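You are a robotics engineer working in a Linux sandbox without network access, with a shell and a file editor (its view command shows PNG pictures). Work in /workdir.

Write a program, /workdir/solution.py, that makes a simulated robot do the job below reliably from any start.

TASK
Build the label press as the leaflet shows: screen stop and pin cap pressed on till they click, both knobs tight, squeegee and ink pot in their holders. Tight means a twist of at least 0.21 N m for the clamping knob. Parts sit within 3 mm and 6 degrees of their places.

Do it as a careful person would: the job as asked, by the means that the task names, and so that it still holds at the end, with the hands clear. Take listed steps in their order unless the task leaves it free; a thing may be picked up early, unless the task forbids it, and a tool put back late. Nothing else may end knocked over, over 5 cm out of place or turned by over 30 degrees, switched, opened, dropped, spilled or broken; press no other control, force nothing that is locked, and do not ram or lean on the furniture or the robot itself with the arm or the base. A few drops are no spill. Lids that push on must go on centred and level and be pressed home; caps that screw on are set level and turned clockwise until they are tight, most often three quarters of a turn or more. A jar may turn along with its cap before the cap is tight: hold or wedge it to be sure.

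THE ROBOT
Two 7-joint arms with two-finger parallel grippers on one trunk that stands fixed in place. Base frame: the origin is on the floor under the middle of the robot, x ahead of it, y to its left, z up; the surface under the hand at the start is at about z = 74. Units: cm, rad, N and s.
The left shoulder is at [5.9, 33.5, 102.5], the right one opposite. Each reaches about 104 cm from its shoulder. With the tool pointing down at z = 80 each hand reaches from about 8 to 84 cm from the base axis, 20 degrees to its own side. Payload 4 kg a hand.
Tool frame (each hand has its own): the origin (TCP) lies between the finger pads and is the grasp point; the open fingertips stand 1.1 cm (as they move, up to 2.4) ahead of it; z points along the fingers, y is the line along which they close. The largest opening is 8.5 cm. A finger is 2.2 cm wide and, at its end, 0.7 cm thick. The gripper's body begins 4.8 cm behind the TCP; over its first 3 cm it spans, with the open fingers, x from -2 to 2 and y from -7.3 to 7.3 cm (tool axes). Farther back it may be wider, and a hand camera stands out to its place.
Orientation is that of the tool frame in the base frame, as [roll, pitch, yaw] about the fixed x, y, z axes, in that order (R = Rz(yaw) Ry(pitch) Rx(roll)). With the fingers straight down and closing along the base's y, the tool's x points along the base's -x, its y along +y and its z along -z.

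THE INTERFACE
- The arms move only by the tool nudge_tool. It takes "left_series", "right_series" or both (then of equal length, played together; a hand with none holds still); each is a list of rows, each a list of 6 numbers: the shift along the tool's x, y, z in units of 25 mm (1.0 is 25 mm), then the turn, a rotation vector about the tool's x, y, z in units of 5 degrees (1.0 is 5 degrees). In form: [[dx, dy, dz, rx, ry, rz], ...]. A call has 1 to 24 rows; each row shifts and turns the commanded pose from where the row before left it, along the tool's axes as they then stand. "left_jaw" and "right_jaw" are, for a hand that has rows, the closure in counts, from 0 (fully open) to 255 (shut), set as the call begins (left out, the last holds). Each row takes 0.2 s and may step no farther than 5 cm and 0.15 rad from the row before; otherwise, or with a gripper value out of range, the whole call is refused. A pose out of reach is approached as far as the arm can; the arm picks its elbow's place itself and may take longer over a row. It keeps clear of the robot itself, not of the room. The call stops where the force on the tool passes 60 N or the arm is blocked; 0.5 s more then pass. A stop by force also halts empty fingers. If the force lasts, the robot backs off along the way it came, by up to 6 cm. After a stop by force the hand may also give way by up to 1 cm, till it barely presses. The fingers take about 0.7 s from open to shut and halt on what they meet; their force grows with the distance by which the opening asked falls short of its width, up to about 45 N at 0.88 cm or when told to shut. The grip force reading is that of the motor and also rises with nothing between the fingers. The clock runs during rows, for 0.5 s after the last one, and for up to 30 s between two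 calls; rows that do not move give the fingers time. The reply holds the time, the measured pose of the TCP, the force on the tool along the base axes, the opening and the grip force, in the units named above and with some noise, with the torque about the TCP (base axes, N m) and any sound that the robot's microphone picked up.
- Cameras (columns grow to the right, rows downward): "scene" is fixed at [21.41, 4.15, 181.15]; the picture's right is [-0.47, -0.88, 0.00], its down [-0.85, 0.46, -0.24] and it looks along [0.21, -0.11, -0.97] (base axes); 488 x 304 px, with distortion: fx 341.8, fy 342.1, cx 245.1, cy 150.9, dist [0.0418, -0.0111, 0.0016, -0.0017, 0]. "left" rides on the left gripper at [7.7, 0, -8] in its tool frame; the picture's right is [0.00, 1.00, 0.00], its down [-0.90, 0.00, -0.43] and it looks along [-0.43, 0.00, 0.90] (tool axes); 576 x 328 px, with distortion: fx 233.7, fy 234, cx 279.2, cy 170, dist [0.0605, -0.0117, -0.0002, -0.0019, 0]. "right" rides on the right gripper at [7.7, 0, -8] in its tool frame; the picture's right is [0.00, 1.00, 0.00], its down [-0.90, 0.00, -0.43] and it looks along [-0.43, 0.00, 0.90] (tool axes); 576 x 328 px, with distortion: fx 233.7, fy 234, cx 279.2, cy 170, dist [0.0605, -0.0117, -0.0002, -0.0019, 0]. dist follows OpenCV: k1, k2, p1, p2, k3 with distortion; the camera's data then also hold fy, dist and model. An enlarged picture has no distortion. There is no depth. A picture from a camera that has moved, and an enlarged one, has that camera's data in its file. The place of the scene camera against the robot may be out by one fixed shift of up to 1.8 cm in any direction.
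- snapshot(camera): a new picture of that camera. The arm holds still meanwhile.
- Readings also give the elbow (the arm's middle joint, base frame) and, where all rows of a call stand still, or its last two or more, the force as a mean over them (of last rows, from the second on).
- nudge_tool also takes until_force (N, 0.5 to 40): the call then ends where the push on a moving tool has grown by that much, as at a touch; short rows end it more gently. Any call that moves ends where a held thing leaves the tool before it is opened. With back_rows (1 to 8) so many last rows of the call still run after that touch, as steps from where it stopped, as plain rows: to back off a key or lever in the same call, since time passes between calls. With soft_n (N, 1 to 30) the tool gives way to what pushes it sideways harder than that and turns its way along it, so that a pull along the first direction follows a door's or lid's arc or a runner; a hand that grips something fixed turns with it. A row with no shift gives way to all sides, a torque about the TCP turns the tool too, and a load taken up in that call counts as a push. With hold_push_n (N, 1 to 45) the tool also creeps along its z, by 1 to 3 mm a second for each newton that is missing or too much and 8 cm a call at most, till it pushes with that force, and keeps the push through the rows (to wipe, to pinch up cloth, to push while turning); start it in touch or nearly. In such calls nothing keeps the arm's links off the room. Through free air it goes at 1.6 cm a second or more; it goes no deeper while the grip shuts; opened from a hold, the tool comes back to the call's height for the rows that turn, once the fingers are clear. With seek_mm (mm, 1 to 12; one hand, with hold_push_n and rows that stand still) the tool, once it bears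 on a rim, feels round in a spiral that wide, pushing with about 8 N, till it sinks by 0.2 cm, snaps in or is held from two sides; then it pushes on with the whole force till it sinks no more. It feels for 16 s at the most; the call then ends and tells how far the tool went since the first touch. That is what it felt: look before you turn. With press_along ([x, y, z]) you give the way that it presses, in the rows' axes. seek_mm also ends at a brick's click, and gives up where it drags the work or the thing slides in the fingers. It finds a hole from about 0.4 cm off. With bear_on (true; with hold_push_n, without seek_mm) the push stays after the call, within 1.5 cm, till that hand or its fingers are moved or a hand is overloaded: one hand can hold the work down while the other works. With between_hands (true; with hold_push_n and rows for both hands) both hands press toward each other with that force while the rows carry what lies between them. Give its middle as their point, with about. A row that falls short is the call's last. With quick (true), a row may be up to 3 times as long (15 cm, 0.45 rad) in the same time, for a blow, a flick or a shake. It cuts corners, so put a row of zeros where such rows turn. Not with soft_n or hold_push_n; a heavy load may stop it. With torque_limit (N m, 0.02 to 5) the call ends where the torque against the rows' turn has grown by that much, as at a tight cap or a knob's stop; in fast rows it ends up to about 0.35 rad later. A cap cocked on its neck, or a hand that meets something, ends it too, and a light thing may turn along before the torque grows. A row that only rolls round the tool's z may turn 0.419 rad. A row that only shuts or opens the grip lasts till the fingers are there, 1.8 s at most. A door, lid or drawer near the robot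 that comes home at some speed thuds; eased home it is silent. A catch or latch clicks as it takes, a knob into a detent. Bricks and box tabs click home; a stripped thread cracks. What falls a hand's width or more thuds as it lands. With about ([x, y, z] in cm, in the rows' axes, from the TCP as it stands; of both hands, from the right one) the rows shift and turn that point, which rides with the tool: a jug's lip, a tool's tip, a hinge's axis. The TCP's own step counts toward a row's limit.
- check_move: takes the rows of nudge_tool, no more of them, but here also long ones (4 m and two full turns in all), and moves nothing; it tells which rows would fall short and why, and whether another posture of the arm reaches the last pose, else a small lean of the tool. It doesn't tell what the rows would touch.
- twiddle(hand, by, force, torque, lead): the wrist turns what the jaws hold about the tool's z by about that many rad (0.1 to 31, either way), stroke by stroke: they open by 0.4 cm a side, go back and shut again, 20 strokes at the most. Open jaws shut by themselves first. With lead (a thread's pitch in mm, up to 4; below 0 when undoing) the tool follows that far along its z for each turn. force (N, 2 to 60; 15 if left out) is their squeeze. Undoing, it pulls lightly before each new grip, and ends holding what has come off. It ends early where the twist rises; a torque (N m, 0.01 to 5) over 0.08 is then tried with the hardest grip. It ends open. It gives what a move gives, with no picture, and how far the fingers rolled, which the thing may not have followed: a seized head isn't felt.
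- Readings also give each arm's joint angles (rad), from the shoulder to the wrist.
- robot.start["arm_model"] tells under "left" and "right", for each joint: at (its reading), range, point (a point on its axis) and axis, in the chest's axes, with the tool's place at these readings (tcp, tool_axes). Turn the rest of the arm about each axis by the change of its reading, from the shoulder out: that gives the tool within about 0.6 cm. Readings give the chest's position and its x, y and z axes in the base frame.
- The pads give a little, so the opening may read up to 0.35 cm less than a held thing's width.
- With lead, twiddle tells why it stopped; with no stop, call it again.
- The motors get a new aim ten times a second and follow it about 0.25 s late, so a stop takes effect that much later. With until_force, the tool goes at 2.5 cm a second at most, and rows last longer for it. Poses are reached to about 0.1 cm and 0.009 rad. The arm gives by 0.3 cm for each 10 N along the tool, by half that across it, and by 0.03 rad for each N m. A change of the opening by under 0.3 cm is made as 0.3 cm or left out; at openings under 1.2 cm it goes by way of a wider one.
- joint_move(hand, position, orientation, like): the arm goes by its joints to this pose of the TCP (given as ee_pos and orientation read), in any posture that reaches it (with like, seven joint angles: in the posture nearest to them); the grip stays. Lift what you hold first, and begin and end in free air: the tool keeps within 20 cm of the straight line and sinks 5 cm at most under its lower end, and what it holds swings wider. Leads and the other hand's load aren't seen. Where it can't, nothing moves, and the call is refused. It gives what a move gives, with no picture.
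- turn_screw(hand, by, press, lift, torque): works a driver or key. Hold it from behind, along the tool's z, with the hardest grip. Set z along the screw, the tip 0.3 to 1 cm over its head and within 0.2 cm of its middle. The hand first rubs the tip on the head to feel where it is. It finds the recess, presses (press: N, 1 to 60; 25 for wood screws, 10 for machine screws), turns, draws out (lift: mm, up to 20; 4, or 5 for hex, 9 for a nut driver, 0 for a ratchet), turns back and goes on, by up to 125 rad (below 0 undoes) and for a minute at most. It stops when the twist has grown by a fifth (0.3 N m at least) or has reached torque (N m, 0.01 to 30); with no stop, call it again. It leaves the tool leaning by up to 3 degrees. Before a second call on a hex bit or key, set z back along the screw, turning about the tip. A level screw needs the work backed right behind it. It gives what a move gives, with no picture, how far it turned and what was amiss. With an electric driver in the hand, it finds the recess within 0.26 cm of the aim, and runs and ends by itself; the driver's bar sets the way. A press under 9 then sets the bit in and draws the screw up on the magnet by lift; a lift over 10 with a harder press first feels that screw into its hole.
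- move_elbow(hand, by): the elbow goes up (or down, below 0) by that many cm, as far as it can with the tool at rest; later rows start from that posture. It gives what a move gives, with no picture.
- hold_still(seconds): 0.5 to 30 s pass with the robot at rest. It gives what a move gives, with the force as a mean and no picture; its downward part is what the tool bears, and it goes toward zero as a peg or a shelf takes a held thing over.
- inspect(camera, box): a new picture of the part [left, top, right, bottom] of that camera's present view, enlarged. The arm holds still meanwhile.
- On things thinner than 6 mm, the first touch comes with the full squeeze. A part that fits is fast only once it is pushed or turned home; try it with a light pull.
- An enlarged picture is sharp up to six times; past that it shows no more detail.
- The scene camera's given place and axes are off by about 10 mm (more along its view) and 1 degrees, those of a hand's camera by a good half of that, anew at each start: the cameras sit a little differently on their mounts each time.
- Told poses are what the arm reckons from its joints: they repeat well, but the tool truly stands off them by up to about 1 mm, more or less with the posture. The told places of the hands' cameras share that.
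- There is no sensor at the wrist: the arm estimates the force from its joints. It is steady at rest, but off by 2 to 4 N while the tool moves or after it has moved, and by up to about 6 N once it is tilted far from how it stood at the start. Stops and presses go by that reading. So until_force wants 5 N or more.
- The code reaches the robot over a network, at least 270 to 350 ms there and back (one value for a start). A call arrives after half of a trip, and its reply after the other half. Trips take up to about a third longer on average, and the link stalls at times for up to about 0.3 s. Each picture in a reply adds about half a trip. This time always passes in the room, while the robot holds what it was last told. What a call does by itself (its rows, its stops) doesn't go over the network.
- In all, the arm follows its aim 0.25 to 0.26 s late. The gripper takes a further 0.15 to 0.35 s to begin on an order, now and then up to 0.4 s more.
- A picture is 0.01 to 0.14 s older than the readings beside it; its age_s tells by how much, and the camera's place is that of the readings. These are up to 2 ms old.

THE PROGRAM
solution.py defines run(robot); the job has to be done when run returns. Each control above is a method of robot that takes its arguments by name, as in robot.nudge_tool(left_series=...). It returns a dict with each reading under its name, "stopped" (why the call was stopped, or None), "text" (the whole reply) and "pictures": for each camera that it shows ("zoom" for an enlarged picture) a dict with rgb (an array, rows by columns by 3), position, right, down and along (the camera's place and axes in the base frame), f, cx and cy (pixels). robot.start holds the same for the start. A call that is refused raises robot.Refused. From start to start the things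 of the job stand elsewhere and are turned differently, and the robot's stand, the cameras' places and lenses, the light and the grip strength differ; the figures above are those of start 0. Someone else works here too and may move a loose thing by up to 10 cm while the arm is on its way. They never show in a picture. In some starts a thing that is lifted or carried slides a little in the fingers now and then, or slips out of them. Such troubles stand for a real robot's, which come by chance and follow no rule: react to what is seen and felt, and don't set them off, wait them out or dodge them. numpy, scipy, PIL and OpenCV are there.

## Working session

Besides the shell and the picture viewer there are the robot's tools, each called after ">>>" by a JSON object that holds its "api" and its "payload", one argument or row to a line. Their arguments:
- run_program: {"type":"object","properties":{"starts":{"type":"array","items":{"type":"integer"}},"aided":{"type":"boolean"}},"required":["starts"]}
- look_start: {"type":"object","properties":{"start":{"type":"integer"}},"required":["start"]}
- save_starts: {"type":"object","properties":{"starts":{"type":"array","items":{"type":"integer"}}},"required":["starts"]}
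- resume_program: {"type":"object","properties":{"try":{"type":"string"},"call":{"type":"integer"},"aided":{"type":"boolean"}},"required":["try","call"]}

Start 0 reads:
t: 0.0
left_ee_pos: [48.46, 24.7, 107.49]
left_orientation: [3.14, 0.0, -3.142]
left_force: [0.0, 0.0, 0.0]
left_torque: [0.0, 0.0, 0.0]
left_opening: 8.51
left_grasp_force: 0.0
left_joint angles: [-0.096, 0.323, -0.41, 1.405, 0.129, 1.442, 2.831]
left_elbow: [19.0, 34.81, 142.49]
right_ee_pos: [49.79, -21.75, 101.5]
right_orientation: [3.142, 0.0, 3.141]
right_force: [0.0, 0.0, 0.0]
right_torque: [0.0, 0.0, 0.0]
right_opening: 8.51
right_grasp_force: 0.0
right_joint angles: [-0.34, 0.539, -0.962, 1.478, 0.445, 1.358, 2.492]
right_elbow: [25.6, -40.78, 138.91]
chest position: [-0.02, 0.01, 102.48]
chest axes: [[1.0, -0.0004, 0.0], [0.0004, 1.0, 0.0], [0.0, 0.0, 1.0]]
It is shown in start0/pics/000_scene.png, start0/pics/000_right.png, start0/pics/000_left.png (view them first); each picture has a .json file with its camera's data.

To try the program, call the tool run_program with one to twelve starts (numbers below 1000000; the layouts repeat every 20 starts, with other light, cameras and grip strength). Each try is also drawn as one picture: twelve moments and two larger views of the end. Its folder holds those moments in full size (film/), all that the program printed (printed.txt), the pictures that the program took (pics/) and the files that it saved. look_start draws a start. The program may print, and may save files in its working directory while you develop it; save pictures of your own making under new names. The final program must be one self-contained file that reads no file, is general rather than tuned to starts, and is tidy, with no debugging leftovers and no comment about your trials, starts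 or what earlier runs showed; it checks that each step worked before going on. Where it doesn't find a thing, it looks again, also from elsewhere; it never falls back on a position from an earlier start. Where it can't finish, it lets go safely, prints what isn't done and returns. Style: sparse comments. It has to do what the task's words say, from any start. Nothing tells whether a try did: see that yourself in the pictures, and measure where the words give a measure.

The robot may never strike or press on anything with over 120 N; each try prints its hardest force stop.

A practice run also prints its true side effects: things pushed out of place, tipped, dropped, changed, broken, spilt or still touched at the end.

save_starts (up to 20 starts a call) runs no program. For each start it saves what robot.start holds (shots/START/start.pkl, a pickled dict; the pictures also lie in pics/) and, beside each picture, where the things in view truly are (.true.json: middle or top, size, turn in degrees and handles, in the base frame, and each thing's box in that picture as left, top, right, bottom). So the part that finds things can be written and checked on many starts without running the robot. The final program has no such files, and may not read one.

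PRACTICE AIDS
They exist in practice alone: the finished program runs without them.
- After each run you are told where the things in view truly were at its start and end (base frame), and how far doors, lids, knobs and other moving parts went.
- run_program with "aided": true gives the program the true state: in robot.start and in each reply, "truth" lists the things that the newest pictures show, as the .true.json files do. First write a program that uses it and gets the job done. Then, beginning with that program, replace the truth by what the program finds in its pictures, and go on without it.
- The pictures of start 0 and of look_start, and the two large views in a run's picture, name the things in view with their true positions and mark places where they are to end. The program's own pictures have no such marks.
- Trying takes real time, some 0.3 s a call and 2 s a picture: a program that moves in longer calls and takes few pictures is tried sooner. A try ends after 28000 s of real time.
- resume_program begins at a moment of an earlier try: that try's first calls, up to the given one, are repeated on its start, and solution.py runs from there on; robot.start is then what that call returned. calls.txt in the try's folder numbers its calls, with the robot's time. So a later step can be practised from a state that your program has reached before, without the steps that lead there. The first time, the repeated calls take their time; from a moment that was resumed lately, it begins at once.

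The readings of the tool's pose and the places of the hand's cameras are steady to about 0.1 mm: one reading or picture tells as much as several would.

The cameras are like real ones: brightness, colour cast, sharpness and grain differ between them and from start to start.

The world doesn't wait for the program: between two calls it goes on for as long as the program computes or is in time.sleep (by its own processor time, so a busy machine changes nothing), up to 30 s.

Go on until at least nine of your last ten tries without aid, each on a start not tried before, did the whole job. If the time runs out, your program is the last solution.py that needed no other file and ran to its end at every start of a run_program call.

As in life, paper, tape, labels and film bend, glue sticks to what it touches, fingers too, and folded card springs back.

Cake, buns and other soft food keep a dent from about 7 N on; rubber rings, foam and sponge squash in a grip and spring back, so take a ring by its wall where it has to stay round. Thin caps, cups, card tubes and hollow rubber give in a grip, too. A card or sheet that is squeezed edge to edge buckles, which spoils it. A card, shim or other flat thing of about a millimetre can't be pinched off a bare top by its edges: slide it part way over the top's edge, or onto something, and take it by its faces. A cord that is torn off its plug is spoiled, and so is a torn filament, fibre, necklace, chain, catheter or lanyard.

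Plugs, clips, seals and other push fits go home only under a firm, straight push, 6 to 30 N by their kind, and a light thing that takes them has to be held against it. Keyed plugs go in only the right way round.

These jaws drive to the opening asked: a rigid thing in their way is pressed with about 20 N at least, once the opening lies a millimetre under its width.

```bash
cd /workdir; ls -laR . | head -50; for f in start0/pics/*.json; do echo $f; cat $f; echo; done; nproc; free -g; python3 -c "import cv2, scipy, numpy; print(cv2.__version__, scipy.__version__, numpy.__version__)"; pip list 2>/dev/null
```

```text
.:
total 16
drwxr-xr-x  4 agent agent 4096 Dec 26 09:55 .
drwxr-xr-x 22 root  root  4096 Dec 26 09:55 ..
drwxr-xr-x  2 agent agent 4096 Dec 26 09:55 pics
drwxr-xr-x  3 agent agent 4096 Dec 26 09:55 start0

./pics:
total 8
drwxr-xr-x 2 agent agent 4096 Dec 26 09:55 .
drwxr-xr-x 4 agent agent 4096 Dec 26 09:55 ..

./start0:
total 12
drwxr-xr-x 3 agent agent 4096 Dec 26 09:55 .
drwxr-xr-x 4 agent agent 4096 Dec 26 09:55 ..
drwxr-xr-x 2 agent agent 4096 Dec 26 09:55 pics

./start0/pics:
total 776
drwxr-xr-x 2 agent agent   4096 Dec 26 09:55 .
drwxr-xr-x 3 agent agent   4096 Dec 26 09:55 ..
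-rw-r--r-- 1 agent agent    272 Jan  1  1970 000_left.json
-rw-r--r-- 1 agent agent 289607 Jan  1  1970 000_left.png
-rw-r--r-- 1 agent agent    275 Jan  1  1970 000_right.json
-rw-r--r-- 1 agent agent 246071 Jan  1  1970 000_right.png
-rw-r--r-- 1 agent agent    275 Jan  1  1970 000_scene.json
-rw-r--r-- 1 agent agent 230417 Jan  1  1970 000_scene.png
start0/pics/000_left.json
{"position": [40.81, 24.74, 115.5], "right": [0.0011, 1.0, 0.0022], "down": [0.9031, -0.0019, 0.4294], "along": [0.4294, 0.0015, -0.9031], "f": 233.7, "cx": 279.2, "cy": 170.0, "fy": 234.0, "dist": [0.0605, -0.0117, -0.0002, -0.0019, 0], "model": "radial", "age_s": 0.017}
start0/pics/000_right.json
{"position": [42.13, -21.78, 109.58], "right": [0.0002, 1.0, -0.0008], "down": [0.9032, 0.0001, 0.4292], "along": [0.4292, -0.0008, -0.9032], "f": 233.7, "cx": 279.2, "cy": 170.0, "fy": 234.0, "dist": [0.0605, -0.0117, -0.0002, -0.0019, 0], "model": "radial", "age_s": 0.014}
start0/pics/000_scene.json
{"position": [21.41, 4.15, 181.15], "right": [-0.4744, -0.8803, 0.0], "down": [-0.8542, 0.4604, -0.2415], "along": [0.2126, -0.1146, -0.9704], "f": 341.8, "cx": 245.1, "cy": 150.9, "fy": 342.1, "dist": [0.0418, -0.0111, 0.0016, -0.0017, 0], "model": "radial", "age_s": 0.099}
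2
               total        used        free      shared  buff/cache   available
Mem:               3           0           3           0           0           3
Swap:              0           0           0
4.12.0 1.16.1 2.3.5
```

View /workdir/start0/pics/000_scene.png

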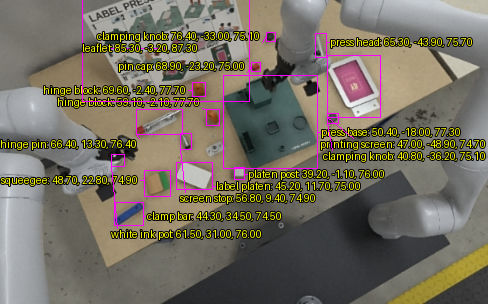

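View /workdir/start0/pics/000_right.png

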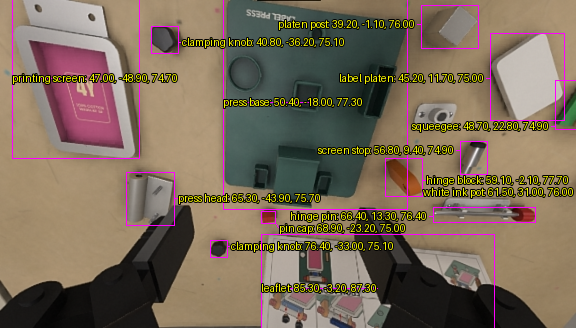

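View /workdir/start0/pics/000_left.png

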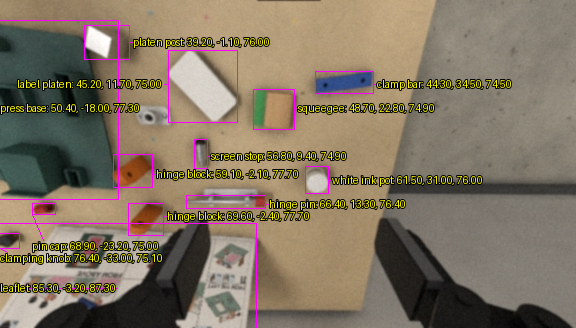

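>>> {"api": "save_starts", "payload": {
  "starts": [0,1,2,3,4,5,6,7,8,9,10,11,12,13,14,15,16,17,18,19]
}}

```text
shots/0: start.pkl, pics/000_scene.true.json, pics/000_right.true.json, pics/000_left.true.json
shots/1: start.pkl, pics/000_scene.true.json, pics/000_right.true.json, pics/000_left.true.json
shots/2: start.pkl, pics/000_scene.true.json, pics/000_right.true.json, pics/000_left.true.json
shots/3: start.pkl, pics/000_scene.true.json, pics/000_right.true.json, pics/000_left.true.json
shots/4: start.pkl, pics/000_scene.true.json, pics/000_right.true.json, pics/000_left.true.json
shots/5: start.pkl, pics/000_scene.true.json, pics/000_right.true.json, pics/000_left.true.json
shots/6: start.pkl, pics/000_scene.true.json, pics/000_right.true.json, pics/000_left.true.json
shots/7: start.pkl, pics/000_scene.true.json, pics/000_right.true.json, pics/000_left.true.json
shots/8: start.pkl, pics/000_scene.true.json, pics/000_right.true.json, pics/000_left.true.json
shots/9: start.pkl, pics/000_scene.true.json, pics/000_right.true.json, pics/000_left.true.json
shots/10: start.pkl, pics/000_scene.true.json, pics/000_right.true.json, pics/000_left.true.json
shots/11: start.pkl, pics/000_scene.true.json, pics/000_right.true.json, pics/000_left.true.json
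shots/12: start.pkl, pics/000_scene.true.json, pics/000_right.true.json, pics/000_left.true.json
shots/13: start.pkl, pics/000_scene.true.json, pics/000_right.true.json, pics/000_left.true.json
shots/14: start.pkl, pics/000_scene.true.json, pics/000_right.true.json, pics/000_left.true.json
shots/15: start.pkl, pics/000_scene.true.json, pics/000_right.true.json, pics/000_left.true.json
shots/16: start.pkl, pics/000_scene.true.json, pics/000_right.true.json, pics/000_left.true.json
shots/17: start.pkl, pics/000_scene.true.json, pics/000_right.true.json, pics/000_left.true.json
shots/18: start.pkl, pics/000_scene.true.json, pics/000_right.true.json, pics/000_left.true.json
shots/19: start.pkl, pics/000_scene.true.json, pics/000_right.true.json, pics/000_left.true.json
```

```bash
cd /workdir; ls -R shots | head -40; cat shots/0/pics/*scene*.true.json; python3 -c "
import pickle
d=pickle.load(open('shots/0/start.pkl','rb'))
for k,v in d.items():
    if k=='pictures':
        for c,p in v.items(): print(c,{a:(b if a!='rgb' else b.shape) for a,b in p.items()})
    else: print(k,v)
"; which gcc g++ cc; python3 --version
```

```text
shots:
0
1
10
11
12
13
14
15
16
17
18
19
2
3
4
5
6
7
8
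9

shots/0:
pics
start.pkl

shots/0/pics:
000_left.json
000_left.png
000_left.true.json
000_right.json
000_right.png
000_right.true.json
000_scene.json
000_scene.png
000_scene.true.json

shots/1:
pics
start.pkl
{"time_s": 0.0, "things": [{"name": "press base", "centre": [50.4, -18.0, 77.3], "size": [23.0, 26.6, 6.6], "yaw": -96.0, "tilt": 0, "foot_top_z": [74.0, 80.6], "box": [223, 75, 317, 168]}, {"name": "platen post", "centre": [39.2, -1.1, 76.0], "size": [3.0, 3.0, 4.0], "yaw": -30.0, "tilt": 0, "foot_top_z": [74.0, 78.0], "box": [234, 167, 244, 179]}, {"name": "label platen", "centre": [45.2, 11.7, 75.0], "size": [5.6, 10.0, 2.0], "yaw": -50.0, "tilt": 0, "foot_top_z": [74.0, 76.0], "box": [176, 162, 212, 189]}, {"name": "hinge block", "centre": [69.6, -2.4, 77.7], "size": [1.6, 3.2, 7.4], "yaw": 156.0, "tilt": 0, "foot_top_z": [74.0, 81.4], "box": [192, 82, 205, 96]}, {"name": "hinge block", "centre": [59.1, -2.1, 77.7], "size": [1.6, 3.2, 7.4], "yaw": 116.0, "tilt": 0, "foot_top_z": [74.0, 81.4], "box": [206, 109, 219, 125]}, {"name": "press head", "centre": [65.3, -43.9, 75.7], "size": [9.0, 6.5, 3.4], "yaw": 162.0, "tilt": 0, "foot_top_z": [74.0, 77.4], "box": [315, 33, 326, 57]}, {"name": "hinge pin", "centre": [66.4, 13.3, 76.4], "size": [2.3, 2.3, 15.6], "yaw": 0.0, "tilt": 90, "foot_top_z": [75.0, 77.7], "box": [136, 109, 182, 134]}, {"name": "printing screen", "centre": [47.0, -48.9, 74.7], "size": [12.0, 20.0, 1.4], "yaw": 84.0, "tilt": 0, "foot_top_z": [74.0, 75.4], "box": [327, 55, 380, 117]}, {"name": "clamp bar", "centre": [44.3, 34.5, 74.5], "size": [9.0, 2.2, 1.1], "yaw": 97.0, "tilt": 0, "foot_top_z": [74.0, 75.1], "box": [114, 202, 143, 225]}, {"name": "squeegee", "centre": [48.7, 22.8, 74.9], "size": [1.8, 6.0, 6.4], "yaw": -97.0, "tilt": 90, "foot_top_z":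 [74.0, 75.8], "box": [144, 170, 170, 196]}, {"name": "white ink pot", "centre": [61.5, 31.0, 76.0], "size": [4.0, 4.0, 4.0], "yaw": -6.0, "tilt": 0, "foot_top_z": [74.0, 78.0], "box": [111, 154, 124, 166]}, {"name": "pin cap", "centre": [68.9, -23.2, 75.0], "size": [2.0, 2.3, 2.2], "yaw": 97.0, "tilt": 90, "foot_top_z": [74.0, 76.0], "box": [251, 62, 260, 71]}, {"name": "screen stop", "centre": [56.8, 9.4, 74.9], "size": [1.9, 1.9, 5.3], "yaw": -2.0, "tilt": 90, "foot_top_z": [74.0, 75.9], "box": [180, 133, 191, 149]}, {"name": "clamping knob", "centre": [40.8, -36.2, 75.1], "size": [2.9, 2.9, 2.3], "yaw": -54.0, "tilt": 0, "foot_top_z": [74.0, 76.3], "box": [327, 113, 338, 123]}, {"name": "clamping knob", "centre": [76.4, -33.0, 75.1], "size": [2.9, 2.9, 2.3], "yaw": 169.0, "tilt": 0, "foot_top_z": [74.0, 76.3], "box": [266, 32, 275, 41]}, {"name": "leaflet", "centre": [85.3, -3.2, 87.3], "size": [42.0, 19.3, 26.5], "yaw": -96.0, "tilt": 0, "foot_top_z": [74.0, 100.5], "box": [82, -4, 249, 101]}]}stopped None
text t: 0.0
left_ee_pos: [48.46, 24.7, 107.49]
left_orientation: [3.14, 0.0, -3.142]
left_force: [0.0, 0.0, 0.0]
left_torque: [0.0, 0.0, 0.0]
left_opening: 8.51
left_grasp_force: 0.0
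left_joint angles: [-0.096, 0.323, -0.41, 1.405, 0.129, 1.442, 2.831]
left_elbow: [19.0, 34.81, 142.49]
right_ee_pos: [49.79, -21.75, 101.5]
right_orientation: [3.142, 0.0, 3.141]
right_force: [0.0, 0.0, 0.0]
right_torque: [0.0, 0.0, 0.0]
right_opening: 8.51
right_grasp_force: 0.0
right_joint angles: [-0.34, 0.539, -0.962, 1.478, 0.445, 1.358, 2.492]
right_elbow: [25.6, -40.78, 138.91]
chest position: [-0.02, 0.01, 102.48]
chest axes: [[1.0, -0.0004, 0.0], [0.0004, 1.0, 0.0], [0.0, 0.0, 1.0]]
t 0.0
left_ee_pos [48.46, 24.7, 107.49]
left_orientation [3.14, 0.0, -3.142]
left_force [0.0, 0.0, 0.0]
left_torque [0.0, 0.0, 0.0]
left_opening 8.51
left_grasp_force 0.0
left_joint angles [-0.096, 0.323, -0.41, 1.405, 0.129, 1.442, 2.831]
left_elbow [19.0, 34.81, 142.49]
right_ee_pos [49.79, -21.75, 101.5]
right_orientation [3.142, 0.0, 3.141]
right_force [0.0, 0.0, 0.0]
right_torque [0.0, 0.0, 0.0]
right_opening 8.51
right_grasp_force 0.0
right_joint angles [-0.34, 0.539, -0.962, 1.478, 0.445, 1.358, 2.492]
right_elbow [25.6, -40.78, 138.91]
chest position [-0.02, 0.01, 102.48]
chest axes [[1.0, -0.0004, 0.0], [0.0004, 1.0, 0.0], [0.0, 0.0, 1.0]]
scene {'position': array([ 21.41,   4.15, 181.15]), 'right': array([-0.4744, -0.8803,  0.    ]), 'down': array([-0.8542,  0.4604, -0.2415]), 'along': array([ 0.2126, -0.1146, -0.9704]), 'f': 341.8, 'cx': 245.1, 'cy': 150.9, 'fy': 342.1, 'dist': array([ 0.0418, -0.0111,  0.0016, -0.0017,  0.    ]), 'model': 'radial', 'age_s': 0.099, 'rgb': (304, 488, 3)}
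right {'position': array([ 42.13, -21.78, 109.58]), 'right': array([ 2.e-04,  1.e+00, -8.e-04]), 'down': array([9.032e-01, 1.000e-04, 4.292e-01]), 'along': array([ 4.292e-01, -8.000e-04, -9.032e-01]), 'f': 233.7, 'cx': 279.2, 'cy': 170.0, 'fy': 234.0, 'dist': array([ 0.0605, -0.0117, -0.0002, -0.0019,  0.    ]), 'model': 'radial', 'age_s': 0.014, 'rgb': (328, 576, 3)}
left {'position': array([ 40.81,  24.74, 115.5 ]), 'right': array([0.0011, 1.    , 0.0022]), 'down': array([ 0.9031, -0.0019,  0.4294]), 'along': array([ 0.4294,  0.0015, -0.9031]), 'f': 233.7, 'cx': 279.2, 'cy': 170.0, 'fy': 234.0, 'dist': array([ 0.0605, -0.0117, -0.0002, -0.0019,  0.    ]), 'model': 'radial', 'age_s': 0.017, 'rgb': (328, 576, 3)}
arm_model {'left': {'at': [-0.09617, 0.32254, -0.4098, 1.40516, 0.12968, 1.44094, 2.83023], 'range': [[-3.05433, 3.05433], [-2.19911, 2.19911], [-3.05433, 3.05433], [0.03491, 2.53073], [-3.05433, 3.05433], [-2.04204, 2.04204], [-3.05433, 3.05433]], 'point': [[6.0, 33.0, -12.84], [5.95, 33.53, 0.0], [12.53, 34.81, 19.95], [18.98, 34.85, 39.99], [38.47, 27.91, 37.35], [48.46, 24.68, 35.97], [48.45, 24.7, 19.22]], 'axis': [[0.0, 0.0, -1.0], [-0.0961, 0.9954, 0.0], [0.3156, 0.0305, 0.9484], [0.288, 0.9493, -0.1263], [0.9438, -0.3037, -0.1304], [0.3065, 0.9519, 0.0019], [-0.0002, 0.0021, -1.0]], 'slides': [False, False, False, False, False, False, False], 'tcp': [48.45, 24.73, 5.02], 'tool_axes': [[-1.0, 0.0002, 0.0002], [0.0002, 1.0, 0.0021], [-0.0002, 0.0021, -1.0]]}, 'right': {'at': [-0.33947, 0.53878, -0.9615, 1.47777, 0.44558, 1.35734, 2.4925], 'range': [[-3.05433, 3.05433], [-2.19911, 2.19911], [-3.05433, 3.05433], [0.03491, 2.53073], [-3.05433, 3.05433], [-2.04204, 2.04204], [-3.05433, 3.05433]], 'point': [[6.0, -33.0, -12.84], [5.82, -33.51, 0.0], [15.79, -37.7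, 18.06], [25.66, -40.8, 36.38], [41.58, -27.99, 32.22], [49.81, -21.71, 29.97], [49.79, -21.71, 13.22]], 'axis': [[0.0, 0.0, 1.0], [0.333, 0.9429, 0.0], [-0.4838, 0.1709, -0.8583], [-0.4731, 0.774, 0.4208], [-0.778, -0.5912, 0.2127], [-0.6051, 0.7962, -0.0004], [0.0004, 0.0008, 1.0]], 'slides': [False, False, False, False, False, False, False], 'tcp': [49.79, -21.72, -0.98], 'tool_axes': [[-1.0, -0.0008, 0.0004], [-0.0008, 1.0, -0.0008], [-0.0004, -0.0008, -1.0]]}}
Python 3.13.15which: no gcc in (/usr/local/sbin:/usr/local/bin:/usr/sbin:/usr/bin:/sbin:/bin)
which: no g++ in (/usr/local/sbin:/usr/local/bin:/usr/sbin:/usr/bin:/sbin:/bin)
which: no cc in (/usr/local/sbin:/usr/local/bin:/usr/sbin:/usr/bin:/sbin:/bin)
```

```bash
cd /workdir; mkdir -p view; cat > mont.py <<'E'
import sys, cv2, numpy as np
def mont(ims, cols, scale=1.0, labels=None):
    ims=[cv2.resize(i,None,fx=scale,fy=scale,interpolation=cv2.INTER_CUBIC if scale>1 else cv2.INTER_AREA) for i in ims]
    h=max(i.shape[0] for i in ims); w=max(i.shape[1] for i in ims)
    rows=(len(ims)+cols-1)//cols
    out=np.zeros((rows*h,cols*w,3),np.uint8)
    for k,i in enumerate(ims):
        if i.ndim==2: i=cv2.cvtColor(i,cv2.COLOR_GRAY2BGR)
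        i=i.copy()
        if labels: cv2.putText(i,str(labels[k]),(3,14),0,0.45,(0,255,255),1)
        out[k//cols*h:k//cols*h+i.shape[0],k%cols*w:k%cols*w+i.shape[1]]=i
    return out
if __name__=='__main__':
    out,cols,scale=sys.argv[1],int(sys.argv[2]),float(sys.argv[3])
    fs=sys.argv[4:]
    cv2.imwrite(out,mont([cv2.imread(f) for f in fs],cols,scale,[f.split('/')[-1][:-4] for f in fs]))
E
python3 mont.py view/a.png 4 1 $(for i in $(seq 0 19); do echo shots/$i/pics/000_scene.png; done)
python3 - <<'E'
import json,pickle
for s in range(20):
    T={}
    for c in ['scene','left','right']:
        for t in json.load(open(f'/workdir/shots/{s}/pics/000_{c}.true.json'))['things']:
            T[(t['name'],tuple(t['centre']))]=t
    d=pickle.load(open(f'/workdir/shots/{s}/start.pkl','rb'))
    print(s,len(T),d['left_ee_pos'],d['right_ee_pos'],d['chest position'],d['pictures']['scene']['position'])
    print('   ','; '.join(f"{t['name'].split()[-1]} {t['centre'][0]:.0f},{t['centre'][1]:.0f},{t['foot_top_z'][0]} y{t['yaw']:.0f}" for t in T.values()))
E
```

```text
0 16 [48.46, 24.7, 107.49] [49.79, -21.75, 101.5] [-0.02, 0.01, 102.48] [ 21.41   4.15 181.15]
    base 50,-18,74.0 y-96; post 39,-1,74.0 y-30; platen 45,12,74.0 y-50; block 70,-2,74.0 y156; block 59,-2,74.0 y116; head 65,-44,74.0 y162; pin 66,13,75.0 y0; screen 47,-49,74.0 y84; bar 44,34,74.0 y97; squeegee 49,23,74.0 y-97; pot 62,31,74.0 y-6; cap 69,-23,74.0 y97; stop 57,9,74.0 y-2; knob 41,-36,74.0 y-54; knob 76,-33,74.0 y169; leaflet 85,-3,74.0 y-96
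1 16 [44.39, 31.2, 103.92] [51.7, -16.76, 101.64] [0.02, -0.01, 102.48] [ 14.78 -84.08 139.66]
    base 37,-20,74.0 y-90; post 38,20,74.0 y-9; platen 26,2,74.0 y143; block 42,14,74.0 y127; block 60,-19,74.0 y-155; head 51,-41,74.0 y-82; pin 51,13,75.0 y0; screen 34,-47,74.0 y-91; bar 28,20,74.0 y17; squeegee 48,27,74.0 y-77; pot 32,38,74.0 y-36; cap 34,-38,74.0 y99; stop 65,21,74.0 y-86; knob 20,-13,74.0 y-20; knob 21,-35,74.0 y16; leaflet 74,-9,74.0 y-86
2 16 [49.59, 22.19, 103.77] [52.58, -13.77, 100.87] [0.02, -0.01, 102.47] [  0.92 -29.3  219.16]
    base 49,-23,74.0 y90; post 27,12,74.0 y112; platen 45,8,74.0 y174; block 33,4,74.0 y60; block 29,-16,74.0 y9; head 68,-44,74.0 y156; pin 56,8,75.0 y0; screen 34,-46,74.0 y-2; bar 47,-3,74.0 y126; squeegee 36,26,74.0 y-121; pot 36,10,74.0 y-174; cap 50,-40,74.0 y76; stop 58,33,74.0 y-18; knob 45,-64,74.0 y28; knob 48,-49,74.0 y-25; leaflet 76,-15,74.0 y-94
3 15 [42.22, 18.2, 109.27] [49.37, -22.79, 106.79] [-0.01, 0.0, 102.48] [ 26.06 -13.53 188.38]
    base 55,-18,74.0 y97; post 36,-8,74.0 y-157; platen 48,15,74.0 y136; block 64,1,74.0 y179; block 52,-41,74.0 y37; head 64,-59,74.0 y-93; pin 66,13,75.0 y0; screen 48,-58,74.0 y-13; bar 43,35,74.0 y-152; squeegee 58,32,74.0 y-101; pot 59,20,74.0 y66; cap 63,-35,74.0 y111; stop 74,-4,74.0 y-84; knob 41,-34,74.0 y141; knob 73,-37,74.0 y177
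4 16 [43.3, 15.43, 105.92] [51.42, -17.52, 101.63] [0.03, -0.0, 102.48] [ 12.7  -18.54 224.68]
    base 44,-19,74.0 y-92; post 33,16,74.0 y-30; platen 35,2,74.0 y-94; block 69,3,74.0 y-30; block 63,-23,74.0 y74; head 65,-47,74.0 y41; pin 61,8,75.0 y0; screen 44,-60,74.0 y-14; bar 47,16,74.0 y-135; squeegee 37,24,74.0 y-74; pot 60,22,74.0 y-3; cap 64,-37,74.0 y125; stop 49,1,74.0 y-160; knob 35,-37,74.0 y30; knob 53,-44,74.0 y73; leaflet 84,-21,74.0 y-96
5 16 [45.64, 5.38, 98.57] [42.34, -34.16, 107.57] [0.0, -0.0, 102.46] [ -2.68 -39.11 222.44]
    base 34,-29,74.0 y-94; post 24,13,74.0 y-6; platen 24,4,74.0 y139; block 56,-32,74.0 y119; block 31,-47,74.0 y-44; head 55,-55,74.0 y105; pin 51,-2,75.0 y0; screen 33,-74,74.0 y-149; bar 25,-11,74.0 y-3; squeegee 39,8,74.0 y-120; pot 45,22,74.0 y-56; cap 46,-44,74.0 y90; stop 32,-1,74.0 y109; knob 37,-46,74.0 y-89; knob 57,-72,74.0 y-166; leaflet 74,-36,74.0 y-82
6 16 [37.42, 4.61, 102.84] [46.85, -34.27, 101.39] [0.01, 0.02, 102.49] [  15.16 -104.    142.37]
    base 38,-26,74.0 y-90; post 20,-20,74.0 y-93; platen 26,-7,74.0 y-150; block 50,-11,74.0 y47; block 57,-21,74.0 y87; head 54,-53,74.0 y-50; pin 51,3,75.0 y0; screen 35,-55,74.0 y-89; bar 62,-3,74.0 y-122; squeegee 25,15,74.0 y-120; pot 37,1,74.0 y-155; cap 49,-44,74.0 y67; stop 42,-8,74.0 y120; knob 29,-44,74.0 y-73; knob 40,-66,74.0 y141; leaflet 74,-33,74.0 y-95
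7 16 [53.78, 36.98, 103.35] [52.49, -13.82, 99.97] [0.01, -0.01, 102.5] [ -4.71   3.15 217.34]
    base 42,-18,74.0 y-97; post 34,-1,74.0 y-16; platen 32,9,74.0 y150; block 45,20,74.0 y134; block 68,-47,74.0 y-60; head 59,-40,74.0 y17; pin 56,13,75.0 y0; screen 42,-58,74.0 y122; bar 29,31,74.0 y50; squeegee 41,34,74.0 y-83; pot 33,20,74.0 y10; cap 49,-38,74.0 y121; stop 47,6,74.0 y93; knob 33,-45,74.0 y172; knob 38,-36,74.0 y-17; leaflet 79,-14,74.0 y-93
8 16 [42.73, 17.01, 107.52] [54.58, -30.86, 99.66] [0.01, -0.0, 102.47] [  5.46  -8.86 189.51]
    base 36,-22,74.0 y-87; post 42,-3,74.0 y97; platen 31,5,74.0 y129; block 68,-1,74.0 y133; block 24,-42,74.0 y-175; head 53,-47,74.0 y69; pin 51,8,75.0 y0; screen 33,-67,74.0 y-41; bar 22,31,74.0 y92; squeegee 39,21,74.0 y-111; pot 30,17,74.0 y76; cap 44,-43,74.0 y114; stop 56,-10,74.0 y69; knob 54,-20,74.0 y153; knob 52,-39,74.0 y-27; leaflet 70,-32,74.0 y-89
9 16 [42.41, 17.77, 108.14] [49.29, -22.91, 100.99] [0.0, 0.02, 102.48] [ -0.87 -10.85 179.04]
    base 38,-21,74.0 y-90; post 20,-31,74.0 y-5; platen 27,23,74.0 y95; block 28,1,74.0 y-8; block 57,-24,74.0 y-27; head 60,-47,74.0 y11; pin 51,8,75.0 y0; screen 41,-57,74.0 y-24; bar 25,12,74.0 y-22; squeegee 40,24,74.0 y-103; pot 55,22,74.0 y118; cap 48,-39,74.0 y106; stop 36,15,74.0 y-55; knob 55,-39,74.0 y29; knob 32,-38,74.0 y83; leaflet 72,-19,74.0 y-88
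10 16 [45.59, 6.06, 99.71] [56.94, -49.04, 99.08] [0.0, -0.01, 102.48] [  0.92  31.58 146.97]
    base 39,-28,74.0 y-89; post 50,9,74.0 y-101; platen 41,-4,74.0 y-117; block 59,-36,74.0 y-27; block 57,-45,74.0 y82; head 56,-63,74.0 y74; pin 51,-2,75.0 y0; screen 32,-67,74.0 y16; bar 22,-17,74.0 y98; squeegee 39,8,74.0 y-61; pot 22,-7,74.0 y134; cap 45,-48,74.0 y76; stop 26,7,74.0 y144; knob 36,-48,74.0 y62; knob 25,-49,74.0 y57; leaflet 75,-25,74.0 y-93
11 15 [48.93, 23.71, 103.02] [41.77, -19.22, 108.43] [-0.02, 0.0, 102.49] [ 10.83   1.36 211.91]
    base 46,-19,74.0 y-86; post 35,2,74.0 y-176; platen 37,25,74.0 y-91; block 49,-2,74.0 y111; block 64,-31,74.0 y-155; head 65,-52,74.0 y125; pin 61,13,75.0 y0; screen 46,-47,74.0 y-90; bar 76,7,74.0 y-34; squeegee 59,31,74.0 y-108; pot 37,10,74.0 y-127; cap 64,-25,74.0 y92; stop 66,-9,74.0 y153; knob 43,-35,74.0 y90; knob 32,-50,74.0 y-111
12 15 [50.71, 36.91, 100.58] [44.29, -12.01, 108.13] [-0.01, -0.02, 102.49] [  6.31 -91.25 154.71]
    base 45,-16,74.0 y-171; post 45,12,74.0 y64; platen 49,29,74.0 y17; block 52,2,74.0 y35; block 30,-35,74.0 y108; head 54,-48,74.0 y120; pin 51,13,75.0 y0; screen 32,-61,74.0 y-159; squeegee 34,32,74.0 y-70; pot 34,22,74.0 y-58; cap 51,-35,74.0 y75; stop 34,39,74.0 y-172; knob 57,-37,74.0 y91; knob 28,-21,74.0 y80; leaflet 74,-7,74.0 y-89
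13 16 [51.65, 16.8, 102.58] [50.2, -20.91, 100.35] [-0.01, -0.01, 102.49] [ 23.62 -52.19 186.84]
    base 48,-20,74.0 y-92; post 38,15,74.0 y174; platen 53,4,74.0 y-77; block 68,-17,74.0 y24; block 66,-34,74.0 y-83; head 70,-58,74.0 y-45; pin 61,8,75.0 y0; screen 43,-67,74.0 y146; bar 36,-3,74.0 y176; squeegee 49,28,74.0 y-87; pot 36,3,74.0 y-156; cap 58,-36,74.0 y112; stop 44,15,74.0 y-55; knob 46,-38,74.0 y73; knob 50,-46,74.0 y-22; leaflet 83,-26,74.0 y-94
14 16 [48.86, 23.9, 99.05] [50.05, -21.09, 103.43] [-0.01, 0.0, 102.47] [-12.71  39.77 193.89]
    base 40,-21,74.0 y179; post 44,-3,74.0 y-75; platen 33,8,74.0 y1; block 41,15,74.0 y-8; block 54,-50,74.0 y175; head 55,-62,74.0 y64; pin 56,8,75.0 y0; screen 35,-56,74.0 y-67; bar 61,11,74.0 y96; squeegee 50,26,74.0 y-84; pot 51,-4,74.0 y-164; cap 44,-42,74.0 y63; stop 58,-12,74.0 y-133; knob 34,-42,74.0 y-90; knob 26,-41,74.0 y-144; leaflet 79,-12,74.0 y-85
15 16 [49.53, 22.44, 99.28] [47.67, -26.06, 103.8] [-0.01, 0.01, 102.47] [ 30.91 -93.35 142.2 ]
    base 40,-22,74.0 y-91; post 30,20,74.0 y-86; platen 40,12,74.0 y-97; block 46,-2,74.0 y-120; block 60,-22,74.0 y167; head 75,-41,74.0 y-46; pin 56,8,75.0 y0; screen 36,-52,74.0 y180; bar 62,-14,74.0 y72; squeegee 56,22,74.0 y-88; pot 37,4,74.0 y113; cap 50,-39,74.0 y82; stop 32,-5,74.0 y-154; knob 51,-59,74.0 y-11; knob 43,-38,74.0 y-115; leaflet 78,-9,74.0 y-84
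16 16 [49.29, 22.96, 106.34] [52.75, -12.96, 102.45] [0.01, 0.01, 102.49] [ 18.07 -99.1  138.49]
    base 42,-21,74.0 y-90; post 33,-4,74.0 y89; platen 32,4,74.0 y25; block 50,2,74.0 y141; block 58,-54,74.0 y-106; head 32,-48,74.0 y-157; pin 56,8,75.0 y0; screen 41,-61,74.0 y87; bar 64,-11,74.0 y-110; squeegee 40,23,74.0 y-98; pot 50,18,74.0 y-5; cap 52,-38,74.0 y102; stop 31,25,74.0 y72; knob 26,-26,74.0 y-171; knob 53,-46,74.0 y72; leaflet 80,-18,74.0 y-94
17 16 [49.77, 33.66, 99.99] [44.45, -11.77, 107.73] [0.01, 0.01, 102.49] [ -5.88  17.56 214.21]
    base 41,-13,74.0 y-89; post 59,5,74.0 y-113; platen 37,23,74.0 y13; block 29,8,74.0 y-169; block 59,-2,74.0 y39; head 58,-37,74.0 y-10; pin 56,18,75.0 y0; screen 39,-52,74.0 y26; bar 47,23,74.0 y-28; squeegee 48,34,74.0 y-94; pot 34,33,74.0 y-80; cap 58,-26,74.0 y58; stop 59,30,74.0 y15; knob 37,-32,74.0 y-154; knob 45,-36,74.0 y-132; leaflet 75,-3,74.0 y-86
18 16 [42.44, 17.74, 108.42] [51.7, -16.72, 101.12] [-0.01, 0.0, 102.48] [ -0.91  -4.46 182.68]
    base 44,-21,74.0 y-89; post 28,-1,74.0 y111; platen 26,7,74.0 y-77; block 24,15,74.0 y30; block 33,-37,74.0 y-76; head 63,-49,74.0 y-93; pin 51,8,75.0 y0; screen 40,-60,74.0 y-54; bar 43,14,74.0 y131; squeegee 42,24,74.0 y-97; pot 54,25,74.0 y8; cap 36,-41,74.0 y61; stop 25,-8,74.0 y153; knob 20,-38,74.0 y153; knob 55,-38,74.0 y-13; leaflet 75,-20,74.0 y-91
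19 16 [49.94, 21.37, 99.22] [49.14, -23.29, 105.48] [-0.0, -0.0, 102.49] [ -6.21  30.79 165.99]
    base 38,-17,74.0 y-96; post 28,22,74.0 y90; platen 25,11,74.0 y-22; block 55,-35,74.0 y110; block 35,-34,74.0 y-7; head 62,-52,74.0 y45; pin 51,13,75.0 y0; screen 32,-56,74.0 y-117; bar 44,6,74.0 y178; squeegee 45,32,74.0 y-99; pot 29,30,74.0 y-164; cap 48,-37,74.0 y77; stop 45,22,74.0 y0; knob 39,-40,74.0 y77; knob 25,-34,74.0 y-69; leaflet 70,-18,74.0 y-89
```

View /workdir/view/a.png

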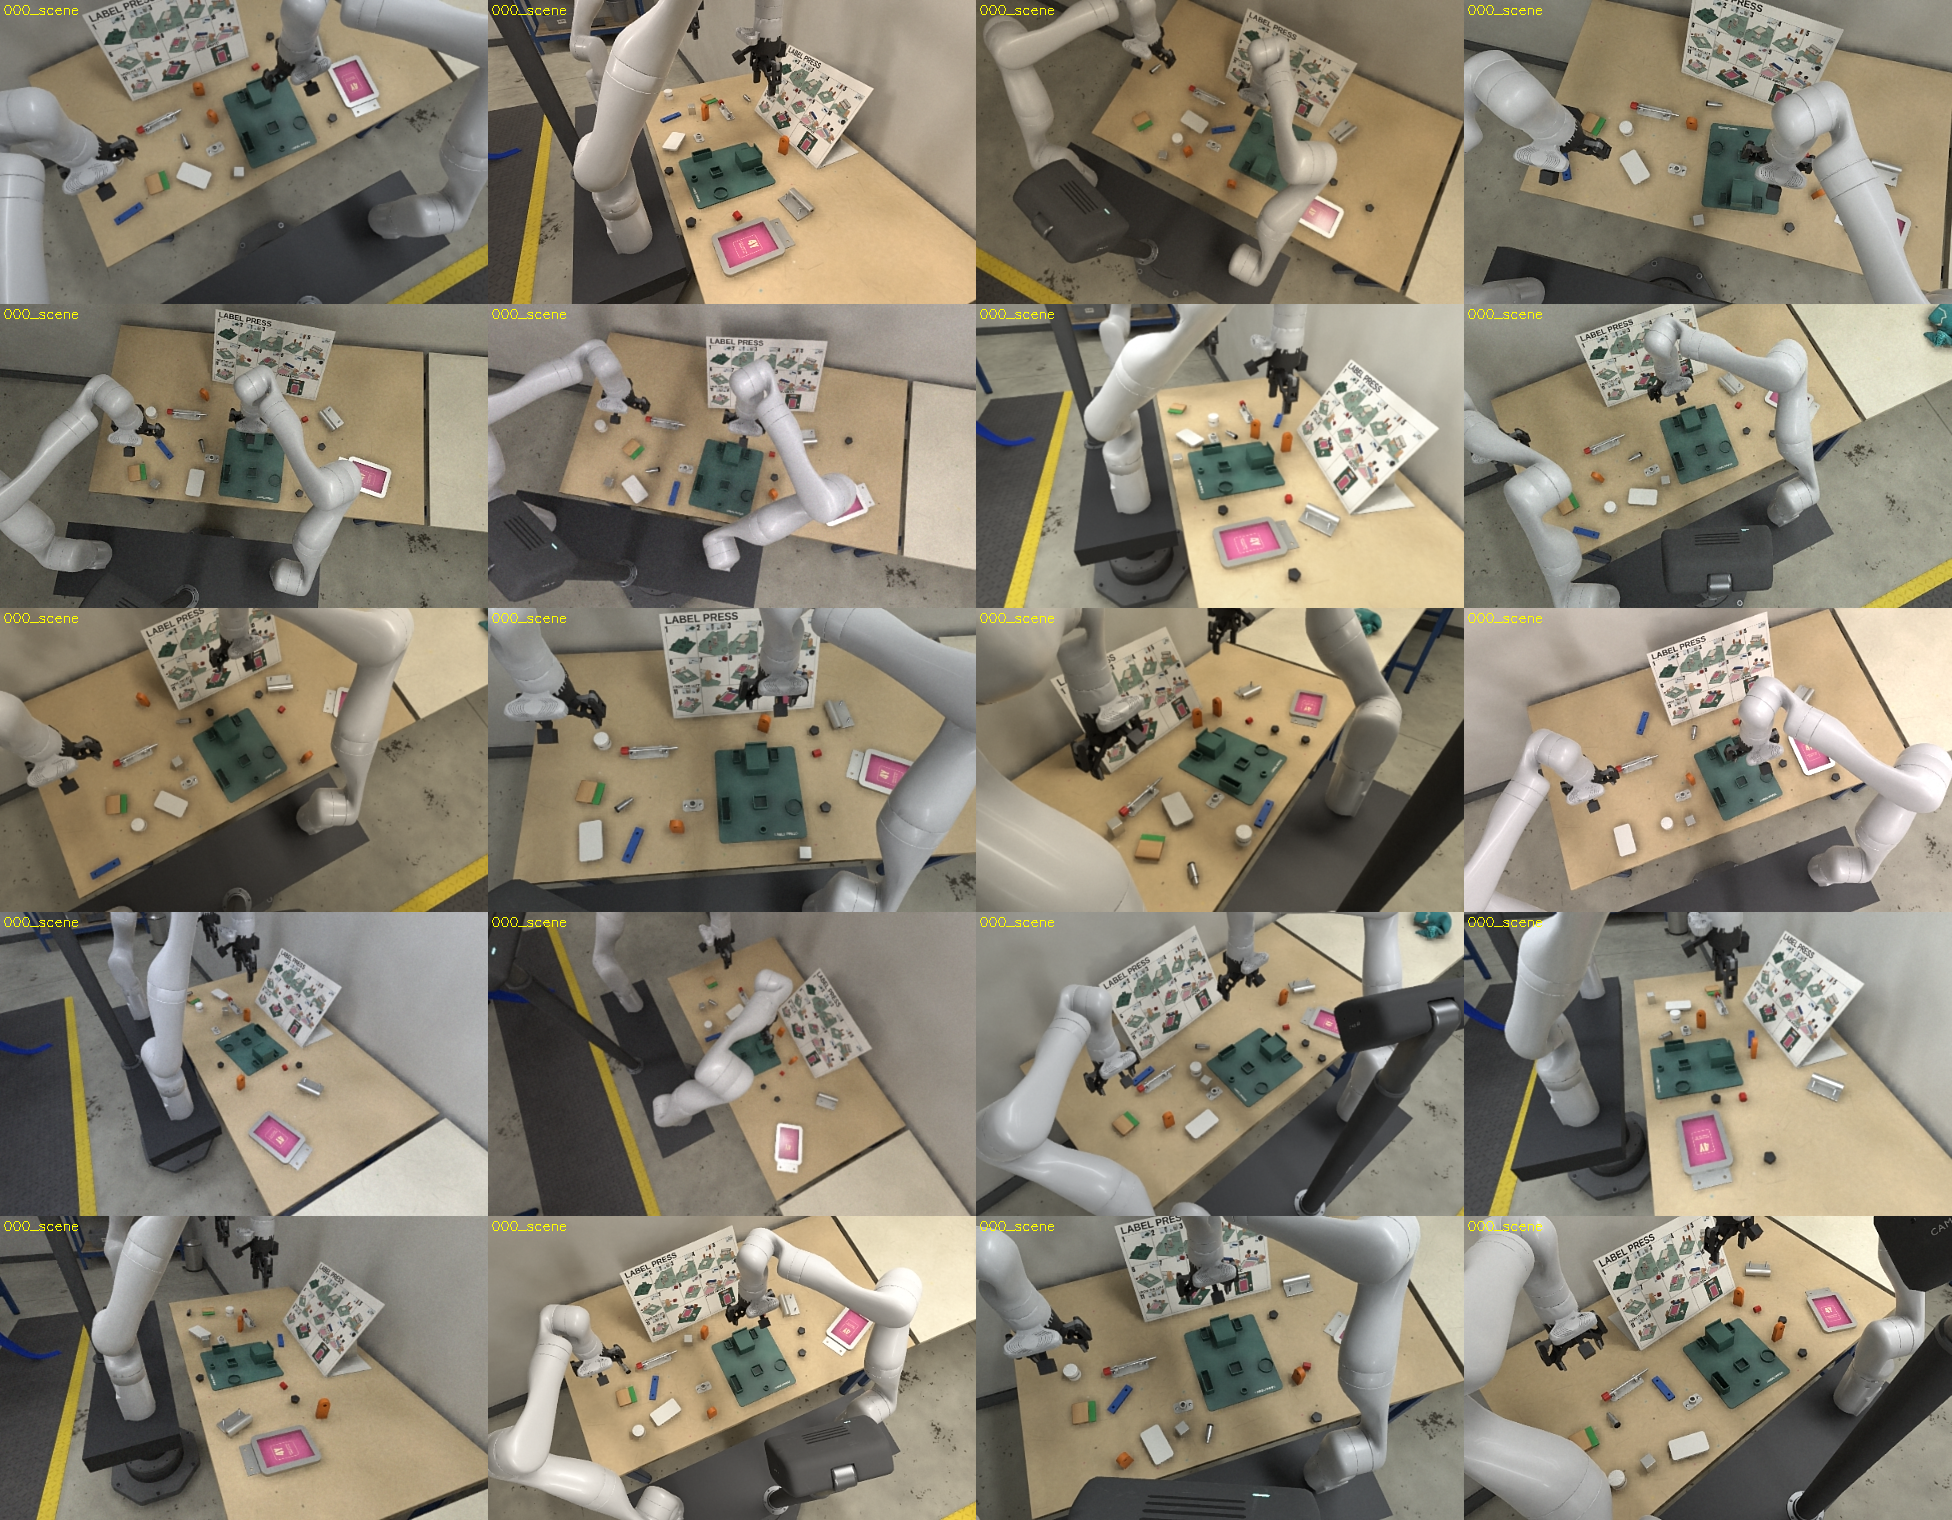

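```bash
cd /workdir; mkdir -p dev; cat > dev/lib0.py <<'E'
import math, pickle, time
import numpy as np, cv2
from scipy.spatial.transform import Rotation as Rot
def rotm(v): return Rot.from_rotvec(np.asarray(v,float)).as_matrix()
def rotv(R): return Rot.from_matrix(R).as_rotvec()
def Rz(a): return rotm([0,0,a])
def Ry(a): return rotm([0,a,0])
def Rx(a): return rotm([a,0,0])
DOWN=np.diag([-1.,1.,-1.])
rad=math.radians
class Bot:
    def __init__(s,robot):
        s.r=robot; s.last=robot.start; s.n=0; s.cmd={}
        for h in ('left','right'): s.cmd[h]=s.pose(h)
    def pose(s,h):
        return np.array(s.last[h+'_ee_pos'],float), Rot.from_euler('xyz',s.last[h+'_orientation']).as_matrix()
    def upd(s,rep):
        s.last={**s.last,**rep}; return rep
    def rows(s,h,p,R,step=4.0,turn=0.12):
        p0,R0=s.cmd[h]; p=np.array(p,float)
        w=rotv(R0.T@R); n=max(1,int(math.ceil(max(np.linalg.norm(p-p0)/step,np.linalg.norm(w)/turn))))
        out=[];Rk=R0
        for k in range(n):
            out.append([*(Rk.T@(p-p0)/n/2.5),*(w/n/rad(5))]); Rk=Rk@rotm(w/n)
        return [[float(x) for x in r] for r in out]
    def move(s,h,p,R=None,jaw=None,step=4.0,turn=0.12,still=0,**kw):
        if R is None: R=s.cmd[h][1]
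        rows=s.rows(h,p,R,step,turn)+[[0.]*6]*still
        while rows:
            a={h+'_series':rows[:24]}; rows=rows[24:]
            if jaw is not None: a[h+'_jaw']=int(jaw)
            rep=s.upd(s.r.nudge_tool(**a,**kw))
            if rep['stopped']: break
        if rep['stopped'] or kw: s.cmd[h]=s.pose(h)
        else: s.cmd[h]=(np.array(p,float),R)
        q,Q=s.pose(h)
        print('move',h,np.round(p,2),'err',np.round(q-p,2),np.round(np.degrees(rotv(Q@R.T)),2),'F',rep[h+'_force'],'op',rep[h+'_opening'],rep['stopped'],list(rep.get('pictures',{})))
        return rep
    def snap(s,c,name=None,box=None):
        rep=s.upd(s.r.snapshot(camera=c) if box is None else s.r.inspect(camera=c,box=box))
        pic=rep['pictures'][c if box is None else 'zoom']
        if name:
            pic=dict(pic); pic['tool']=s.pose(c) if c!='scene' else None; pic['truth']=rep.get('truth'); pic['hand']=c
            pickle.dump(pic,open(name+'.pkl','wb')); cv2.imwrite(name+'.png',pic['rgb'][:,:,::-1])
        return pic
CAM=np.array([7.7,0,-8.]); ALONG=np.array([-0.4293,0,0.9032])
def look_pose(target,dist,R):
    return np.array(target,float)-R@ALONG*dist-R@CAM
E
cat dev/lib0.py > solution.py; cat >> solution.py <<'E'
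def run(robot):
    b=Bot(robot)
    print(robot.start.get('truth'))
    b.move('left',[45,40,110])
    R=Rz(rad(-6))@Ry(rad(-30))@DOWN
    p=look_pose([83,-3,93],34,R)
    t=time.time()
    rep=b.move('right',p,R)
    print(rep['text'],time.time()-t)
    t=time.time()
    pic=b.snap('right','leaf')
    print(time.time()-t)
    k=0
    for y in (0,75,150):
        for x in (90,220,350):
            t=time.time()
            pic=b.snap('right',f'leaf{k}',[x,y,x+150,y+90]);k+=1
            print({a:(v if a!='rgb' else v.shape) for a,v in pic.items() if a!='truth'},time.time()-t)
    print(b.last['text'])
E
```

```text
(no output)
```

>>> {"api": "run_program", "payload": {
  "starts": [0],
  "aided": true
}}

```text
start 0: the program ran to its end; ended at 9 s after 12 calls; force stops 0; side effects: none; picture: runs/002_start0/film.png
truly, at the start (base frame, cm): press base middle [50.4, -18.0, 77.3], turned -96.0 degrees; platen post middle [39.2, -1.1, 76.0], turned -30.0 degrees; label platen middle [45.2, 11.7, 75.0], turned -50.0 degrees; hinge block middle [69.6, -2.4, 77.7], turned 156.0 degrees; hinge block middle [59.1, -2.1, 77.7], turned 116.0 degrees; press head middle [65.3, -43.9, 75.7], turned 162.0 degrees; hinge pin middle [66.4, 13.3, 76.4], turned 0.0 degrees; printing screen middle [47.0, -48.9, 74.7], turned 84.0 degrees; clamp bar middle [44.3, 34.5, 74.5], turned 97.0 degrees; squeegee middle [48.7, 22.8, 74.9], turned -97.0 degrees; white ink pot middle [61.5, 31.0, 76.0], turned -6.0 degrees; pin cap middle [68.9, -23.2, 75.0], turned 97.0 degrees; screen stop middle [56.8, 9.4, 74.9], turned -2.0 degrees; clamping knob middle [40.8, -36.2, 75.1], turned -54.0 degrees; clamping knob middle [76.4, -33.0, 75.1], turned 169.0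 degrees; leaflet middle [85.3, -3.2, 87.3], turned -96.0 degrees
truly, at the end (base frame, cm): press base middle [50.4, -18.0, 77.3], turned -96.0 degrees; platen post middle [39.2, -1.1, 76.0], turned -30.0 degrees; label platen middle [45.2, 11.7, 75.0], turned -50.0 degrees; hinge block middle [69.6, -2.4, 77.7], turned 156.0 degrees; hinge block middle [59.1, -2.1, 77.7], turned 116.0 degrees; press head middle [65.3, -43.9, 75.7], turned 162.0 degrees; hinge pin middle [66.4, 13.3, 76.4], turned 0.0 degrees; printing screen middle [47.0, -48.9, 74.7], turned 84.0 degrees; clamp bar middle [44.3, 34.5, 74.5], turned 97.0 degrees; squeegee middle [48.7, 22.8, 74.9], turned -97.0 degrees; white ink pot middle [61.5, 31.0, 76.0], turned -6.0 degrees; pin cap middle [68.9, -23.2, 75.0], turned 97.0 degrees; screen stop middle [56.8, 9.4, 74.9], turned -2.0 degrees; clamping knob middle [40.8, -36.2, 75.1], turned -54.0 degrees; clamping knob middle [76.4, -33.0, 75.1], turned 169.0 degrees; leaflet middle [85.3, -3.2, 87.3], turned -96.0 degrees
110e+01, -7.0000e-02,  1.1235e+02]), 'right': array([ 0.1053,  0.9945, -0.0013]), 'down': array([ 0.5652, -0.0588,  0.8228]), 'along': array([ 0.8182, -0.0874, -0.5683]), 'f': 856.9, 'cx': 230.5, 'cy': 344.4, 'age_s': 0.024, 'rgb': (326, 576, 3), 'tool': (array([ 65.64,  -1.09, 109.12]), array([[-0.8640633 ,  0.10617054,  0.49205938],
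       [ 0.09070568,  0.99434304, -0.05526668],
       [-0.49514351, -0.00312133, -0.8688056 ]])), 'hand': 'right'} 0.7298285961151123
{'position': array([ 5.5110e+01, -7.0000e-02,  1.1236e+02]), 'right': array([ 0.1053,  0.9945, -0.0013]), 'down': array([ 0.5652, -0.0588,  0.8228]), 'along': array([ 0.8182, -0.0874, -0.5683]), 'f': 858.5, 'cx': -231.7, 'cy': 343.8, 'age_s': 0.014, 'rgb': (326, 576, 3), 'tool': (array([ 65.64,  -1.09, 109.12]), array([[-0.8640633 ,  0.10617054,  0.49205938],
       [ 0.09070568,  0.99434304, -0.05526668],
       [-0.49514351, -0.00312133, -0.8688056 ]])), 'hand': 'right'} 0.7952468395233154
{'position': array([ 5.5110e+01, -7.0000e-02,  1.1236e+02]), 'right': array([ 0.1053,  0.9945, -0.0013]), 'down': array([ 0.5652, -0.0588,  0.8229]), 'along': array([ 0.8183, -0.0875, -0.5682]), 'f': 853.8, 'cx': 692.1, 'cy': 72.6, 'age_s': 0.031, 'rgb': (326, 576, 3), 'tool': (array([ 65.64,  -1.09, 109.12]), array([[-0.8640633 ,  0.10617054,  0.49205938],
       [ 0.09070568,  0.99434304, -0.05526668],
       [-0.49514351, -0.00312133, -0.8688056 ]])), 'hand': 'right'} 0.8387398719787598
{'position': array([ 5.5110e+01, -7.0000e-02,  1.1236e+02]), 'right': array([ 0.1054,  0.9945, -0.0013]), 'down': array([ 0.5652, -0.0588,  0.8229]), 'along': array([ 0.8182, -0.0875, -0.5682]), 'f': 851.5, 'cx': 230.9, 'cy': 72.7, 'age_s': 0.034, 'rgb': (326, 576, 3), 'tool': (array([ 65.64,  -1.09, 109.12]), array([[-0.8640633 ,  0.10617054,  0.49205938],
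       [ 0.09070568,  0.99434304, -0.05526668],
       [-0.49514351, -0.00312133, -0.8688056 ]])), 'hand': 'right'} 0.942563533782959
{'position': array([ 5.5110e+01, -7.0000e-02,  1.1236e+02]), 'right': array([ 0.1053,  0.9945, -0.0013]), 'down': array([ 0.5652, -0.0588,  0.8229]), 'along': array([ 0.8183, -0.0875, -0.5682]), 'f': 855.4, 'cx': -230.3, 'cy': 72.8, 'age_s': 0.028, 'rgb': (326, 576, 3), 'tool': (array([ 65.64,  -1.09, 109.12]), array([[-0.8640633 ,  0.10617054,  0.49205938],
       [ 0.09070568,  0.99434304, -0.05526668],
       [-0.49514351, -0.00312133, -0.8688056 ]])), 'hand': 'right'} 0.8921422958374023
3.66 times; it has an f, cx and cy of its own
```

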